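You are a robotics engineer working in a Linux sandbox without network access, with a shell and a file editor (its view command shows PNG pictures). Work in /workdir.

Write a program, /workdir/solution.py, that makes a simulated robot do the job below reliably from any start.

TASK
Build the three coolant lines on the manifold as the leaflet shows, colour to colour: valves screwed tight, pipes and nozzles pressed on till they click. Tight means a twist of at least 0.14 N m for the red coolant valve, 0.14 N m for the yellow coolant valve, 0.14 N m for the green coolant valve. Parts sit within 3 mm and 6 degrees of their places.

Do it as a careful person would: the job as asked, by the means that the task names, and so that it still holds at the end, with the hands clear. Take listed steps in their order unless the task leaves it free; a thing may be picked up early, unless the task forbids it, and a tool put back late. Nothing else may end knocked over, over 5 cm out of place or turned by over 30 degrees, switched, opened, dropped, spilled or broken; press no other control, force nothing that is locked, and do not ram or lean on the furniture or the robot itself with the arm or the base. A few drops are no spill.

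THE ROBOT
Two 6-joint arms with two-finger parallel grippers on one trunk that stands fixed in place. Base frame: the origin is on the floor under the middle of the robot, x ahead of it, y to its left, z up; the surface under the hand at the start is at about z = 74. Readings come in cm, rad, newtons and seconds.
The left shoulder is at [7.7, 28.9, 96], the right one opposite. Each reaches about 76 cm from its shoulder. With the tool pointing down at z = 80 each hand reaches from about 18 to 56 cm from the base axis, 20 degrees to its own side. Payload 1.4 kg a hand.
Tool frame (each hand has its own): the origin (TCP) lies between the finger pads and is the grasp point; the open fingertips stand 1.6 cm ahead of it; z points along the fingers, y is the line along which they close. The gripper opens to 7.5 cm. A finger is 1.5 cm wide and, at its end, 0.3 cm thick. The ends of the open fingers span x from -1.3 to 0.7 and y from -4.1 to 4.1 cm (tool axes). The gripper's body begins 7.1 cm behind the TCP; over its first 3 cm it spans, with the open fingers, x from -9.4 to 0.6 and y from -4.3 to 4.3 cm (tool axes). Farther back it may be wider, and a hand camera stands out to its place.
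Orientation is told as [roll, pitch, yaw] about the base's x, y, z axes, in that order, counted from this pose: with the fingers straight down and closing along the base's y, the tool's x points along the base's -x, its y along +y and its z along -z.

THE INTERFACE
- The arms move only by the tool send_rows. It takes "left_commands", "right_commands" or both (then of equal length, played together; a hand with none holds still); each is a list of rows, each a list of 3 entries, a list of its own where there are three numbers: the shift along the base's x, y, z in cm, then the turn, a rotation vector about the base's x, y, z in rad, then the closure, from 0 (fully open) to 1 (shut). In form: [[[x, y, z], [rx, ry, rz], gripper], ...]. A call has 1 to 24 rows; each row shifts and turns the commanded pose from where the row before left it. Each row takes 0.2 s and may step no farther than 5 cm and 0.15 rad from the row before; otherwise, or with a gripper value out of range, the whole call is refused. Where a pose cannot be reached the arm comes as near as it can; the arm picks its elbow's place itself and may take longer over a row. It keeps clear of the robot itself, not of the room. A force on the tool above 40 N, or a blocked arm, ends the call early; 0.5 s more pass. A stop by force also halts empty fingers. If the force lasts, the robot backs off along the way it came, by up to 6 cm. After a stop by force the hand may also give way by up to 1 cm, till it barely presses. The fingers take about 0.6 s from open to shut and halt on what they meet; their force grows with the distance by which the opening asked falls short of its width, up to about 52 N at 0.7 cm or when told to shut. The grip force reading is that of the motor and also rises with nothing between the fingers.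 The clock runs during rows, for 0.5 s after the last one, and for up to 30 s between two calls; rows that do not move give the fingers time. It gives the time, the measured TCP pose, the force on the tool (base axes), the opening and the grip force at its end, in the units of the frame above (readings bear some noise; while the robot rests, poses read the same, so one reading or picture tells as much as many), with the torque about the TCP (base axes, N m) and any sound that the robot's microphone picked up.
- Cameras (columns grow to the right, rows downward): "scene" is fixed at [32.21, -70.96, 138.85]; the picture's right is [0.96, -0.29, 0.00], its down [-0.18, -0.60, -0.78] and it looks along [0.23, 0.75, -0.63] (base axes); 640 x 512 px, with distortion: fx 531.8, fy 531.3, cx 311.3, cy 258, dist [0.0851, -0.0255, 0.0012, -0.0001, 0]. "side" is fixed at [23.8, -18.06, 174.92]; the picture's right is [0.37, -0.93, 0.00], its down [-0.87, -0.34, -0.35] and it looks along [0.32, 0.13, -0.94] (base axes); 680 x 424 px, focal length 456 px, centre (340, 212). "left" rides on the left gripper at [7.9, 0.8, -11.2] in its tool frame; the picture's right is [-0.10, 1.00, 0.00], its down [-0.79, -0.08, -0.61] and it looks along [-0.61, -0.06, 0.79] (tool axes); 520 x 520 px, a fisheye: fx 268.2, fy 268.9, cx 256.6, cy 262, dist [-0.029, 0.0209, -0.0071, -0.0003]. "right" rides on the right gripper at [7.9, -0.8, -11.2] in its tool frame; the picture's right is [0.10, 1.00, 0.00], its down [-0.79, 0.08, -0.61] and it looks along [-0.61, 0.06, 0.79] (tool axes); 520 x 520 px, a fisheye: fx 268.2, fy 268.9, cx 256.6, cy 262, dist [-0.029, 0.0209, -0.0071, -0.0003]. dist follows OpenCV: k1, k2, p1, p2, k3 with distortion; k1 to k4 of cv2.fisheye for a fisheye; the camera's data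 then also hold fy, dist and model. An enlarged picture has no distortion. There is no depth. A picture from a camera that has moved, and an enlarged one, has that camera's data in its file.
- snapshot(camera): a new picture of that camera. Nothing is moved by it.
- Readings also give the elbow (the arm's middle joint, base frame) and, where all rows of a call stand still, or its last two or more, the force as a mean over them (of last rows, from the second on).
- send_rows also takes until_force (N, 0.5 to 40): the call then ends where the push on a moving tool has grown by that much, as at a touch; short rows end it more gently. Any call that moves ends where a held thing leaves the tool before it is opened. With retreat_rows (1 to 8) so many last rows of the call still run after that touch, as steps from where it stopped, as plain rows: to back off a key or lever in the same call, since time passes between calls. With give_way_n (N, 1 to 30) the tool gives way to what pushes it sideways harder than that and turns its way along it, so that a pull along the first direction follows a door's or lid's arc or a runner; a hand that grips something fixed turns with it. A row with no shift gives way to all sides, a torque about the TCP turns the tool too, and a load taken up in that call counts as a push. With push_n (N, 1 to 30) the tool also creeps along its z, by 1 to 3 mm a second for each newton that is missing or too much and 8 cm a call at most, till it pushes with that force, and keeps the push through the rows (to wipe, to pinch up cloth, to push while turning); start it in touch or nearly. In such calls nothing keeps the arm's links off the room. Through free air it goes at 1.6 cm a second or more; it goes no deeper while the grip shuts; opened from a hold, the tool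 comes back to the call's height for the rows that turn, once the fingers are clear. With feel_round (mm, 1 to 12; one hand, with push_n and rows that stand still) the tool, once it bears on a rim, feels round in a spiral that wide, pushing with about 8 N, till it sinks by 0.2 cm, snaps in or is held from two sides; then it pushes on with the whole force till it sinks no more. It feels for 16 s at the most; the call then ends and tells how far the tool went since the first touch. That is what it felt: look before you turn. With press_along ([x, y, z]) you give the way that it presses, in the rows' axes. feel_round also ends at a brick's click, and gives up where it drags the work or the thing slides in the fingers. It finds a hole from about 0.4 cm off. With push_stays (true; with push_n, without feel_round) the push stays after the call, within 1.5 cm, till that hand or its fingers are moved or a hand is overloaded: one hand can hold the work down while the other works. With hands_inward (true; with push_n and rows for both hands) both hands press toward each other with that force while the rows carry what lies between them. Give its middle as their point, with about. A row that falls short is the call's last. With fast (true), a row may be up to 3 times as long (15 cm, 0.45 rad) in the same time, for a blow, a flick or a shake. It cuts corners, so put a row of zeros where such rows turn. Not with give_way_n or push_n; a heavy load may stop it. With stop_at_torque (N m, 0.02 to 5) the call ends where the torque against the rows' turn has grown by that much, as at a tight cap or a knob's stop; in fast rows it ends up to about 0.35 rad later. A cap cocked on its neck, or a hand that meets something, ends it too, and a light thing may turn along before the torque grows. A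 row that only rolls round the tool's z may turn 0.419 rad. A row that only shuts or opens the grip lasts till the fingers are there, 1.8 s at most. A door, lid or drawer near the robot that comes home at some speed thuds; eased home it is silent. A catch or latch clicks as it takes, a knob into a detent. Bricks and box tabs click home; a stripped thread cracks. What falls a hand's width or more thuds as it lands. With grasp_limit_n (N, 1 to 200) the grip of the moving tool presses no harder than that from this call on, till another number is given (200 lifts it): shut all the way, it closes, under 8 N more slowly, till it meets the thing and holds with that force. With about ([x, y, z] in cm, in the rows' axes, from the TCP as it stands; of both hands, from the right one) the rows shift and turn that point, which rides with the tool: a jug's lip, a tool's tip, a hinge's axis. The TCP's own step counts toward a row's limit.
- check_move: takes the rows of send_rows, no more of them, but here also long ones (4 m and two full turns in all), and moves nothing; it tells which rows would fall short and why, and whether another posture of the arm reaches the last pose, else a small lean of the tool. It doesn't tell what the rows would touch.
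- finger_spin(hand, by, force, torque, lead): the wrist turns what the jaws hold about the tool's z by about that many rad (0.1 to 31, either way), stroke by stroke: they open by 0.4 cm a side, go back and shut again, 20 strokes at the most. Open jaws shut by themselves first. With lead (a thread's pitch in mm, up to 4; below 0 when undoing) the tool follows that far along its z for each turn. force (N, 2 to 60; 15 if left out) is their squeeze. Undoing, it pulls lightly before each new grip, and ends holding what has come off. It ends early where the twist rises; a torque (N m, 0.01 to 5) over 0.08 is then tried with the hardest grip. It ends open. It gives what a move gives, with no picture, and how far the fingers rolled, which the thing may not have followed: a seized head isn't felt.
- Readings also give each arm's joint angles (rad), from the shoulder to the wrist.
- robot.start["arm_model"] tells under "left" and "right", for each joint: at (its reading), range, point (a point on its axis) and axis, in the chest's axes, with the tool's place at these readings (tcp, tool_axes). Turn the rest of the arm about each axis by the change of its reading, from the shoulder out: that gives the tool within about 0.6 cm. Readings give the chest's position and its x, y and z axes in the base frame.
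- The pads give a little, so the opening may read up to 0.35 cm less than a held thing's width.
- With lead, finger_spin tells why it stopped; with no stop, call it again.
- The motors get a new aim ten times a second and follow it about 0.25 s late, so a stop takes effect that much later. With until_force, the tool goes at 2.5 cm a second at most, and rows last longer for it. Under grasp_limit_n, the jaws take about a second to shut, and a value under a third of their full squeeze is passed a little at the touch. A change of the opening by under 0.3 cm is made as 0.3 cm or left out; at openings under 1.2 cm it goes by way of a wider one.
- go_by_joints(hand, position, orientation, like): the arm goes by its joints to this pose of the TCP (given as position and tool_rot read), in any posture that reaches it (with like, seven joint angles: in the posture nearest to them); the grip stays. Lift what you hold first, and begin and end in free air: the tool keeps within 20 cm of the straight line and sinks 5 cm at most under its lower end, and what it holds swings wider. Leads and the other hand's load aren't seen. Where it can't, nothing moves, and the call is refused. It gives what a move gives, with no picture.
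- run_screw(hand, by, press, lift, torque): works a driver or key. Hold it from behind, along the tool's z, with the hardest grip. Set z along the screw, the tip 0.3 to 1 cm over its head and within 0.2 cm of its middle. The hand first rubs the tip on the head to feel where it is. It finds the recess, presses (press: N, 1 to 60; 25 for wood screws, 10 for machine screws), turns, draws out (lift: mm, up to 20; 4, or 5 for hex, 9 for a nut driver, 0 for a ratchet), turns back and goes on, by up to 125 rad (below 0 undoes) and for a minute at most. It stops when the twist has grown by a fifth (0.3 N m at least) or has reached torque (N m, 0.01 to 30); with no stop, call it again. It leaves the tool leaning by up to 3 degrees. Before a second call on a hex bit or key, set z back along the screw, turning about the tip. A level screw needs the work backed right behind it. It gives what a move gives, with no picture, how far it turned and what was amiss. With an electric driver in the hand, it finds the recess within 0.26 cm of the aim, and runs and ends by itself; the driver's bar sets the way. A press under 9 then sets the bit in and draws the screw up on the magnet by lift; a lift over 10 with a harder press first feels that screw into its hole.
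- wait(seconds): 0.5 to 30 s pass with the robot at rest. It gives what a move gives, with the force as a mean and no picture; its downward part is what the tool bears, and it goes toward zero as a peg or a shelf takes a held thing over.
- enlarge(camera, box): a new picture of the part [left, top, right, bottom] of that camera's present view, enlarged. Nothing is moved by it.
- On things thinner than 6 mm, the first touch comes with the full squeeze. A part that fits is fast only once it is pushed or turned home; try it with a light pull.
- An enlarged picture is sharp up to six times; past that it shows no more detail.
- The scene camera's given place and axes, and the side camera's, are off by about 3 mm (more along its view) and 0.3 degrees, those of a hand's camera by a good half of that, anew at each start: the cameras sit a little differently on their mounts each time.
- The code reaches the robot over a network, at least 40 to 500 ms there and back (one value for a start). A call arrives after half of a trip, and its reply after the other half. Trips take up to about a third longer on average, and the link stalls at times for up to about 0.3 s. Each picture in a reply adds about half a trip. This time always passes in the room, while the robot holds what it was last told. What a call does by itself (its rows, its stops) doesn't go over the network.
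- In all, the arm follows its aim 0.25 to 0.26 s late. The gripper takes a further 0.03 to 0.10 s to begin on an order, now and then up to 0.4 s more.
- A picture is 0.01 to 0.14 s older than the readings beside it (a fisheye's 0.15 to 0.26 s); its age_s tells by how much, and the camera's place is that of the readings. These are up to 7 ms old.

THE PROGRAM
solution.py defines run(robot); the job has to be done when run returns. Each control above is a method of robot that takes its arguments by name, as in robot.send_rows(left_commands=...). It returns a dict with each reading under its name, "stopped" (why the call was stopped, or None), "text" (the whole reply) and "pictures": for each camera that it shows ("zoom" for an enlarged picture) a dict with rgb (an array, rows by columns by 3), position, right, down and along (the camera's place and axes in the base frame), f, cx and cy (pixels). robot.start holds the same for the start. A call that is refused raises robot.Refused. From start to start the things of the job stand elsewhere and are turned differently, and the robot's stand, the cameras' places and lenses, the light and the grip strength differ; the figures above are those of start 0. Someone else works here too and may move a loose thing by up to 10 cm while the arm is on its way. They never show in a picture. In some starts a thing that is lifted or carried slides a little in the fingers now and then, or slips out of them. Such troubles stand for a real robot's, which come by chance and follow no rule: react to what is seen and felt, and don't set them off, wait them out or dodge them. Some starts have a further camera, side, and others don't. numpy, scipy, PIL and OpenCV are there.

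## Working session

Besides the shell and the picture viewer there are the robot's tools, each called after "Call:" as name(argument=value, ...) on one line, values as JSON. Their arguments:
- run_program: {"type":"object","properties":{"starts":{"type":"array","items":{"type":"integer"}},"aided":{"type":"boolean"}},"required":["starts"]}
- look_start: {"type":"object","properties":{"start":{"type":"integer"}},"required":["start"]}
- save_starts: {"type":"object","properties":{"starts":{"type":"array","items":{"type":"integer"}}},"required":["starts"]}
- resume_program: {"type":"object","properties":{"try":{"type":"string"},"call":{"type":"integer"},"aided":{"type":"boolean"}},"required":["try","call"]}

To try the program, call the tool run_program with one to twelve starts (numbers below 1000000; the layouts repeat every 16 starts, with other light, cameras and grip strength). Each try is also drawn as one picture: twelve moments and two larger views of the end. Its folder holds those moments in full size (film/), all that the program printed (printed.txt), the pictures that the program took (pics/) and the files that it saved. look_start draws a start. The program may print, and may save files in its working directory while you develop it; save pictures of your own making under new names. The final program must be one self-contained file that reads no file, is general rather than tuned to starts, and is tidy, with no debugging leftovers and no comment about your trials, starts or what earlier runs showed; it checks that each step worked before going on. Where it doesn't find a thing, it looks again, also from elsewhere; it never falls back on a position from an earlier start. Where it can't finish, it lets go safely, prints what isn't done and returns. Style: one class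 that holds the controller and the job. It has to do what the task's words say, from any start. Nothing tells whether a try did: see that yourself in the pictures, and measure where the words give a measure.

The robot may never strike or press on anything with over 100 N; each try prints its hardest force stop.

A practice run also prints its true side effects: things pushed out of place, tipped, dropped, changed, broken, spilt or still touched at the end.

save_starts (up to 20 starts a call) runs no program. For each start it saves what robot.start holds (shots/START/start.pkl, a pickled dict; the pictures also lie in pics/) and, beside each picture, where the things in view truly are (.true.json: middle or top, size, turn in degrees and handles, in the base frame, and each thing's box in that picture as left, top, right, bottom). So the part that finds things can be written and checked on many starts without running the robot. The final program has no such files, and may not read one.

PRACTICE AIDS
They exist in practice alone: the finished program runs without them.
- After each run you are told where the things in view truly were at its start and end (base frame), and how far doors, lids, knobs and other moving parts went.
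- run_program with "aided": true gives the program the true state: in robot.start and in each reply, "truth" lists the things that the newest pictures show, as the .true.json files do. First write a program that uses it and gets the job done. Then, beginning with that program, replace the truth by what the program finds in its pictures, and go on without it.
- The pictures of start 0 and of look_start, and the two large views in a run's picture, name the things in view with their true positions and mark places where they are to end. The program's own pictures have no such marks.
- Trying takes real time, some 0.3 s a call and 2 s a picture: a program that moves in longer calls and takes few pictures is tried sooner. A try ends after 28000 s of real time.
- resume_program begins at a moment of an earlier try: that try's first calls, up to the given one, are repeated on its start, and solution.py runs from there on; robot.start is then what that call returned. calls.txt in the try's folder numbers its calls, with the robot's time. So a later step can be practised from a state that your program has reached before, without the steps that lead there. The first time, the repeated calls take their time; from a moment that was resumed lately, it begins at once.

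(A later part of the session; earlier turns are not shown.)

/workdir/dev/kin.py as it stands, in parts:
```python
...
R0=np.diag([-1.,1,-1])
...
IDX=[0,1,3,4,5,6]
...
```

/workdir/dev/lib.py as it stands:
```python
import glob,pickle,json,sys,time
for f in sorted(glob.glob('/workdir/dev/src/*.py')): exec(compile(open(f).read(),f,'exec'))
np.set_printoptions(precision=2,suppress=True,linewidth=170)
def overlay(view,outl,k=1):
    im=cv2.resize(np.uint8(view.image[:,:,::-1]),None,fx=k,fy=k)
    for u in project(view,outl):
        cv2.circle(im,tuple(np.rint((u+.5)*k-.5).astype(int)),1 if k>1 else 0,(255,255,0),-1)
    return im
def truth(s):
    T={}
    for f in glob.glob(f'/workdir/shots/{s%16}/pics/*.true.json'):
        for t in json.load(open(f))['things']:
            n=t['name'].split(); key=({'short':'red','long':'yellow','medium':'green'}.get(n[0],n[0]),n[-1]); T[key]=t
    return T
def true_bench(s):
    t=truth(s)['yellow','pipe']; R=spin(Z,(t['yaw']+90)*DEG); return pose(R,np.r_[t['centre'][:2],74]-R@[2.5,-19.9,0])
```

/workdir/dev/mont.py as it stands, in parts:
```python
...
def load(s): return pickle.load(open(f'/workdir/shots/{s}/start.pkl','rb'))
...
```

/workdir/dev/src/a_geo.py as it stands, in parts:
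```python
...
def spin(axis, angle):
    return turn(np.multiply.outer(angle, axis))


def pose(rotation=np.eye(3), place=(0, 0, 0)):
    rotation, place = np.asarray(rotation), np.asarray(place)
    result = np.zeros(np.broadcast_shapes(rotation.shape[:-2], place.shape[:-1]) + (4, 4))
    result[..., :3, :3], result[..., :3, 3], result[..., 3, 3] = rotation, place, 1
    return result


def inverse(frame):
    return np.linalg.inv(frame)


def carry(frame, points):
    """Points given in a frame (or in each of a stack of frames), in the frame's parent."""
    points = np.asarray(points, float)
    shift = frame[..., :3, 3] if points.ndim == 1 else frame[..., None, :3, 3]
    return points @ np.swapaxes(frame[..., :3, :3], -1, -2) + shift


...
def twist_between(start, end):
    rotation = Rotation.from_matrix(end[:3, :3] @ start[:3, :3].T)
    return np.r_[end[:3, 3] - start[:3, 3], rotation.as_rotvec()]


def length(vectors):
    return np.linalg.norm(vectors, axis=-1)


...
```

```bash
cd /workdir/dev; cat > t6.py <<'E'
from lib import *
from scipy.optimize import least_squares
np.set_printoptions(precision=3)
D,V=pickle.load(open('b.pkl','rb')); IDX=[0,1,3,4,5,6]
def canon(q,h):
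    q=np.array(q); s=1 if h=='right' else -1
    return q
data=[(v[1],np.array(v[3][v[1]+'_joint angles'])[IDX],np.array(v[3][v[1]+'_position']),Rotation.from_euler('xyz',v[3][v[1]+'_tool_rot']).as_matrix()@np.diag([-1,1,-1]),v[2],v[3]) for v in V if v[4]=='pic']
def fk(h,q,p,se,sf):
    s=1 if h=='right' else -1; l0,l1,l2,o3,l3,tx,ty,tz=p
    a=s*q[0]; R0=spin(Z,a); P=np.array([6,-30*s,96])+R0@(l0*X)
    P=P+R0@spin(Y,q[1])@(l1*Z)+R0@spin(Y,q[1]+q[2]-o3)@(l2*Z); R=R0@spin(Y,q[1:4].sum()); P=P+R@(l3*Z)
    R=R@spin(X,se*s*(q[4]-np.pi/2))@spin(Z,sf*s*q[5]); return P+R@[tx,ty*s,tz],R
p0=[2,26.4,25.22,.24,7.4,4.4,0,16.65]
for se in (1,-1):
    for sf in (1,-1): print(se,sf,np.mean([length(twist_between(pose(fk(h,q,p0,se,sf)[1]),pose(R))[3:]) for h,q,P,R,*_ in data]))
se,sf=min([(a,b) for a in (1,-1) for b in (1,-1)],key=lambda k:np.mean([length(twist_between(pose(fk(h,q,p0,*k)[1]),pose(R))[3:]) for h,q,P,R,*_ in data]))
r=least_squares(lambda p:np.concatenate([fk(h,q,p,se,sf)[0]-P for h,q,P,R,*_ in data]),p0); print(r.x,r.fun.std(),abs(r.fun).max(),len(data))
print(data[5][5]['text'])
E
python3 t6.py
```

```text
1 1 0.001510797415343752
1 -1 1.4473223549136973
-1 1 0.4144405581809285
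-1 -1 1.5576782389796573
[ 1.95  26.411 25.264  0.24   7.403  4.402  0.    16.638] 0.02587255999331941 0.08412803730156782 132
time_s: 13.4
left_position: [27.42, 44.79, 96.93]
left_tool_rot: [0.009, 0.012, 0.0]
left_contact_force: [-0.9, 0.1, 0.0]
left_ft_torque: [0.0, 0.01, 0.01]
left_grip_width: 7.5
left_grasp_force: 0.1
left_joint angles: [-0.513, 0.103, 0.0, 1.761, 1.283, 1.585, -0.513]
left_elbow: [10.1, 32.31, 122.29]
right_position: [37.91, -12.23, 95.17]
right_tool_rot: [0.443, -0.45, -1.025]
right_contact_force: [1.7, 1.5, 0.3]
right_ft_torque: [-0.02, 0.03, 0.02]
right_grip_width: 7.5
right_grasp_force: 0.0
right_joint angles: [0.586, -0.024, 0.0, 2.042, 0.654, 1.995, 1.405]
right_elbow: [7.1, -29.2, 122.41]
right joints allow a turn about the tool's z of: [0.524, -3.665]
chest position: [0.01, -0.01, 95.99]
chest axes: [[1.0, 0.0, 0.0], [0.0, 1.0, 0.0], [0.0, 0.0, 1.0]]
```

```bash
cd /workdir/dev; cat > t7.py <<'E'
from lib import *
D,V=pickle.load(open('b.pkl','rb')); IDX=[0,1,3,4,5,6]
def chain(root,q):
    a,b,c,d,e,f=np.moveaxis(q,-1,0); base=root[:3,:3]@spin(Z,a); wrist=base@spin(Y,b+c+d); R=wrist@spin(X,e)@spin(Z,f)
    steps=[root[:3,3]+0*base[...,0],2*base[...,0],26.4*(base@spin(Y,b))[...,2],25.26*(base@spin(Y,b+c-.24))[...,2],7.4*wrist[...,2],0*base[...,0]]
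    P=np.cumsum(np.stack(steps,-2),-2); A=np.stack([base[...,2],base[...,1],base[...,1],base[...,1],wrist[...,0],R[...,2]],-2)
    return P,A,pose(R,P[...,5,:]+R@[4.4,0,16.64])
for s in (15,9,31):
  for h in ('right','left'):
    sg=1 if h=='right' else -1; root=pose(np.eye(3),[6,-30*sg,96]); cv=lambda q:(np.array(q)-[0,0,0,0,np.pi/2,0])*[sg,1,1,1,sg,sg]
    W=[v for v in V if v[0]==s and v[1]==h and v[4]=='pic' and v[10]>100]; B=[];E=[];L=[]
    for _,_,qc,r,k,p0,Rr,p1,R1,e,n in W:
        q=cv(np.array(r[h+'_joint angles'])[IDX]); P,A,T=chain(root,q); Tt=pose(R1,p1)@inverse(pose(Rr,p0))@T
        J=np.vstack([np.cross(A,T[:3,3]-P).T,A.T]); com=carry(T,[-4.4,0,-12])
        tau=np.cross(com-P,-Z); tau=np.sum(tau*A,1)/30
        t2=np.sum(np.cross(P[2]-P,-Z)*A,1)/30; t3=np.sum(np.cross(P[3]-P,-Z)*A,1)/30
        lag=cv(qc)-q; L.append(lag)
        B.append((J,(J*tau)[:,1:5],np.c_[J[:,1]*t2[1],J[:,1]*t3[1],J[:,2]*t3[2]],J*np.sign(lag),np.block([[T[:3,:3],np.zeros((3,3))],[np.zeros((3,3)),T[:3,:3]]]),np.block([[np.eye(3),np.cross(np.eye(3),T[:3,3]-P[0]).T],[np.zeros((3,3)),np.eye(3)]]))); E.append(twist_between(T,Tt))
    E=np.array(E); L=np.array(L)/DEG; sig=[np.full(6,2*DEG),np.full(4,3*DEG),np.full(3,.7*DEG),np.full(6,.15*DEG),np.r_[[.2]*3,[.3*DEG]*3],np.r_[[.4]*3,[.4*DEG]*3]]
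    print(s,h,len(W),'lag+',np.array([L[L[:,j]>0,j].mean() for j in range(6)]),'lag-',np.array([L[L[:,j]<0,j].mean() for j in range(6)]),'sd',np.abs(L).std(0))
    for use in ((0,1,4,5),(0,1,2,4,5),(0,1,2,3,4,5)):
        F=np.array([np.hstack([b[i]*sig[i] for i in use]) for b in B]); w=1/np.r_[[.08]*3,[.2*DEG]*3]; res=[]
        for k in range(len(W)):
            m=np.arange(len(W))!=k; M=(F[m]*w[:,None]).reshape(-1,F.shape[2]); x=np.linalg.solve(M.T@M+np.eye(M.shape[1]),M.T@(E[m]*w).ravel()); res.append(E[k]-F[k]@x)
        x=x*np.concatenate([sig[i] for i in use])/DEG
        print('   ',np.sqrt((np.array(res)**2).mean(0))*[1,1,1,57,57,57],x[:6],x[6:10],x[10:19] if 3 in use else '')
E
python3 t7.py; cat e1.py; sed -n 40,73p fix.py
```

```text
15 right 22 lag+ [0.21 0.77 0.57 0.46 0.49 0.44] lag- [-0.28 -0.79 -0.69 -0.45 -0.51 -0.35] sd [0.17 0.29 0.42 0.33 0.16 0.17]
    [0.09 0.14 0.1  0.15 0.24 0.22] [ 0.14 -1.89  1.14 -3.21  1.02 -1.31] [ 0.84 -1.02  3.03  2.44] 
    [0.09 0.14 0.1  0.15 0.24 0.22] [ 0.13 -1.62  0.19 -3.11  1.01 -1.31] [ 0.16 -0.43  3.07  2.6 ] 
    [0.09 0.07 0.1  0.13 0.21 0.14] [ 0.16 -0.94 -0.13 -3.1   1.02 -1.31] [ 0.11 -0.42  2.57  1.6 ] [ 0.15  0.35  0.35 -0.16 -0.02 -0.01 -0.04 -0.11 -0.05]
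15 left 22 lag+ [0.25 0.84 0.6  0.47 0.51 0.4 ] lag- [-0.18 -0.78 -0.75 -0.76 -0.47 -0.24] sd [0.14 0.27 0.37 0.32 0.15 0.19]
    [0.09 0.14 0.07 0.17 0.21 0.18] [-0.53 -0.46  0.58  1.21 -2.4   1.97] [ 0.36 -0.45  1.44 -0.17] 
    [0.09 0.13 0.06 0.17 0.21 0.18] [-0.54 -0.44  0.36  1.23 -2.41  1.97] [ 0.18 -0.3   1.49 -0.1 ] 
    [0.07 0.09 0.05 0.14 0.16 0.12] [-0.52 -0.16 -0.53  1.4  -2.24  1.87] [0.35 0.16 0.85 0.24] [-0.18  0.13  0.23 -0.16 -0.05 -0.02 -0.04 -0.1  -0.06]
9 right 22 lag+ [0.27 0.74 0.59 0.47 0.55 0.33] lag- [-0.34 -0.83 -0.66 -0.64 -0.53 -0.37] sd [0.11 0.23 0.28 0.22 0.2  0.14]
    [0.07 0.12 0.06 0.14 0.2  0.18] [-0.52 -1.43  0.62  0.19 -1.17 -0.51] [ 0.67 -0.74  2.32  3.38] 
    [0.07 0.12 0.06 0.14 0.21 0.18] [-0.52 -1.36  0.32  0.2  -1.17 -0.5 ] [ 0.52 -0.66  2.4   3.4 ] 
    [0.05 0.04 0.04 0.1  0.19 0.07] [-0.43 -0.52 -0.1   0.18 -1.14 -0.46] [ 0.45 -0.51  1.66  2.56] [ 0.02 -0.05  0.07 -0.17 -0.04 -0.04 -0.06 -0.08 -0.04]
9 left 22 lag+ [0.25 0.82 0.46 0.58 0.6  0.49] lag- [-0.13 -0.85 -0.84 -0.39 -0.57 -0.37] sd [0.11 0.22 0.34 0.24 0.17 0.12]
    [0.07 0.1  0.06 0.19 0.2  0.14] [ 0.09 -0.83  0.78 -1.29 -0.01 -1.26] [ 0.57 -0.5   1.78  0.56] 
    [0.07 0.1  0.06 0.19 0.2  0.14] [ 0.08 -0.79  0.54 -1.27 -0.02 -1.26] [ 0.37 -0.33  1.83  0.63] 
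    [0.06 0.06 0.05 0.15 0.16 0.1 ] [ 0.1  -0.41 -0.1  -1.29  0.08 -1.28] [0.46 0.02 1.49 0.55] [-0.08  0.1   0.12 -0.13 -0.04 -0.01 -0.03 -0.07 -0.07]
31 right 22 lag+ [0.43 0.77 0.59 0.36 0.59 0.9 ] lag- [-0.26 -0.9  -0.8  -0.79 -0.76 -0.39] sd [0.25 0.25 0.39 0.77 0.62 1.06]
    [0.1  0.15 0.09 0.19 0.29 0.24] [ 0.24 -1.89  1.14 -3.28  1.16 -1.29] [ 0.85 -0.95  3.31  3.04] 
    [0.1  0.15 0.09 0.19 0.29 0.24] [ 0.24 -1.67 -0.1  -3.15  1.16 -1.29] [ 0.01 -0.17  3.34  3.27] 
    [0.07 0.06 0.06 0.17 0.24 0.18] [ 0.3  -0.74 -0.45 -3.28  1.18 -1.28] [-0.05  0.02  2.83  1.51] [ 0.11  0.49  0.33 -0.18 -0.05 -0.09 -0.09 -0.14 -0.15]
31 left 22 lag+ [0.28 0.81 0.47 0.63 0.56 0.44] lag- [-0.2  -0.8  -0.78 -0.6  -0.51 -0.34] sd [0.1  0.25 0.32 0.21 0.13 0.13]
    [0.12 0.15 0.08 0.26 0.25 0.36] [-0.62 -0.63  1.19  0.93 -2.38  1.89] [ 0.36 -0.63  1.88  1.67] 
    [0.13 0.15 0.08 0.26 0.25 0.36] [-0.63 -0.49  0.93  0.96 -2.4   1.88] [ 0.11 -0.37  1.86  1.77] 
    [0.08 0.1  0.07 0.17 0.17 0.23] [-0.51 -0.23 -0.56  1.13 -2.16  1.94] [0.2  0.51 1.2  0.71] [-0.05  0.15  0.28 -0.2  -0.08 -0.1  -0.16 -0.17 -0.22]
import pickle,time
def run(robot):
    np.set_printoptions(precision=3,suppress=True,linewidth=200)
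    S=robot.start; h='right'; A=Arm(S,h); log=open('log.txt','w')
    def go(rows,**k):
        t=time.time(); r=robot.send_rows(right_commands=rows,**k)
        p=np.array(r['right_position']); q=np.array(r['right_joint angles'])[IDX]; pf,Rf=A.fk(q)
        print(np.sum([x[0] for x in rows],0),p,r['right_tool_rot'],r['right_contact_force'],r['right_ft_torque'],'fk',pf-p,np.degrees(lg(Rf@rpy(r['right_tool_rot']).T)),r['time_s'],round(time.time()-t,2),list(r['pictures']),file=log)
        return r
    print(S['right_position'],file=log)
    r=go([[[0,0,0],[0,0,0],0]]); print(r['text'],file=log)
    r=go([[[0,0,0],[0,0,0],0]])
    r=go([[[2,1,-1],[0,0,0],0]]*8)
    r=go([[[0,0,0],[0,0,0],0]]*3)
    for d in ([.1,0,0],[-.1,0,0],[0,.1,0],[0,-.1,0],[0,0,.1],[0,0,-.1]):
        for i in range(10): go([[d,[0,0,0],0]])
    for i in range(6): go([[[0,0,0],[0,0,.01],0]])
    for i in range(6): go([[[0,0,0],[0,0,-.01],0]])
    for i in range(6): go([[[0,0,0],[0,-.01,0],0]])
    for i in range(6): go([[[0,0,0],[0,.01,0],0]])
    r=go([[[0,0,0],[0,0,0],1]]); print(r['text'],file=log)
    r=robot.check_move(right_commands=[[[20,0,0],[0,0,0],1]]); print(r,file=log)
    log.close()
    e=cam.p-P; e/=np.linalg.norm(e,axis=1)[:,None]
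    uv=cam.proj(P); T=np.cross(N,F); t=cam.proj(P+.01*T)-uv; n=np.c_[-t[:,1],t[:,0]]; n/=np.linalg.norm(n,axis=1)[:,None]
    n*=np.sign(((cam.proj(P+.01*N)-uv)*n).sum(1))[:,None]
    ok=((e*F).sum(1)>.15)&(-e@cam.R[:,2]>.55)&(uv>4).all(1)&(uv<[Wd-5,H-5]).all(1)&~hidden(P,cam.p,[-2+.05,-11.2,74],[2-.05,11.2,D['zt']-.05])
    ok&=((e*N).sum(1)>0)|~np.isin(G,['plate','bar','vh','ph'])
    i=np.where(ok)[0]
    if mask is not None: i=i[~mask[uv[i,1].astype(int),uv[i,0].astype(int)]]
    if len(i)==0: return i,uv[i],n[i]
    off,st=search(img,uv[i],n[i],C[i],W); k=st>.02
    i=i[k]; return i,uv[i]+off[k,None]*n[i],n[i]
def fitcam(cam,D,Ws,mask=None,prior=(1,.05)):
    P=model(D)[0]; p0,Rr=cam.p.copy(),cam.R.copy(); x=np.zeros(6)
    def st(x): cam.p=p0+x[:3]; cam.R=rv(x[3:])@Rr
    for W in Ws:
        m=i,uv,n=match(cam,D,W,mask)
        if len(i)<20: return m,9,0
        def f(x):
            st(x); return np.r_[((cam.proj(P[i])-uv)*n).sum(1),x[:3]/prior[0]*W/6,x[3:]/prior[1]*W/6]
        r=least_squares(f,x,loss='cauchy',f_scale=W/6,x_scale=[1,1,1,.03,.03,.03]); x=r.x; st(x)
    e=np.abs(r.fun[:-6]); return m,np.median(e),(e<.7).sum()
def coarse(cam,D,mask,R=30):
    P,N,C,F,G=model(D); k=(G=='ring'); img=cam.rgb.astype(np.float32); best=np.zeros((2*R+1,2*R+1))
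    for j,y in zip('ryg',(7.5,0,-7.5)):
        a=np.arange(24)*np.pi/12; ch=cv2.GaussianBlur(img@np.float32(CH[j])/(img.mean(2)+10),(0,0),1.5); ch=np.pad(ch,600)
        for r,w in ((1.55,1),(.6,-.5),(2.3,-.5)):
            uv=cam.proj(np.c_[r*np.cos(a),y+r*np.sin(a),0*a+D['zt']]).round().astype(int).clip(-500,1000)+600
            for u,v in uv: best+=w*ch[v-R:v+R+1,u-R:u+R+1]
    v,u=np.unravel_index(best.argmax(),best.shape); c=cam.proj([0,0,D['zt']]); a,b=cam.ray(c+[u-R,v-R]),cam.ray(c)
    cam.R=rv(np.cross(a,b))@cam.R
def draw(cam,D,m=None,k=2):
    im=cv2.resize(cam.rgb[:,:,::-1],None,fx=k,fy=k)
    for u in cam.proj(model(D)[0]):
        if np.abs(u).max()<2000: cv2.circle(im,tuple(((u+.5)*k-.5).round().astype(int)),1,(255,0,255),-1)
    return im
```

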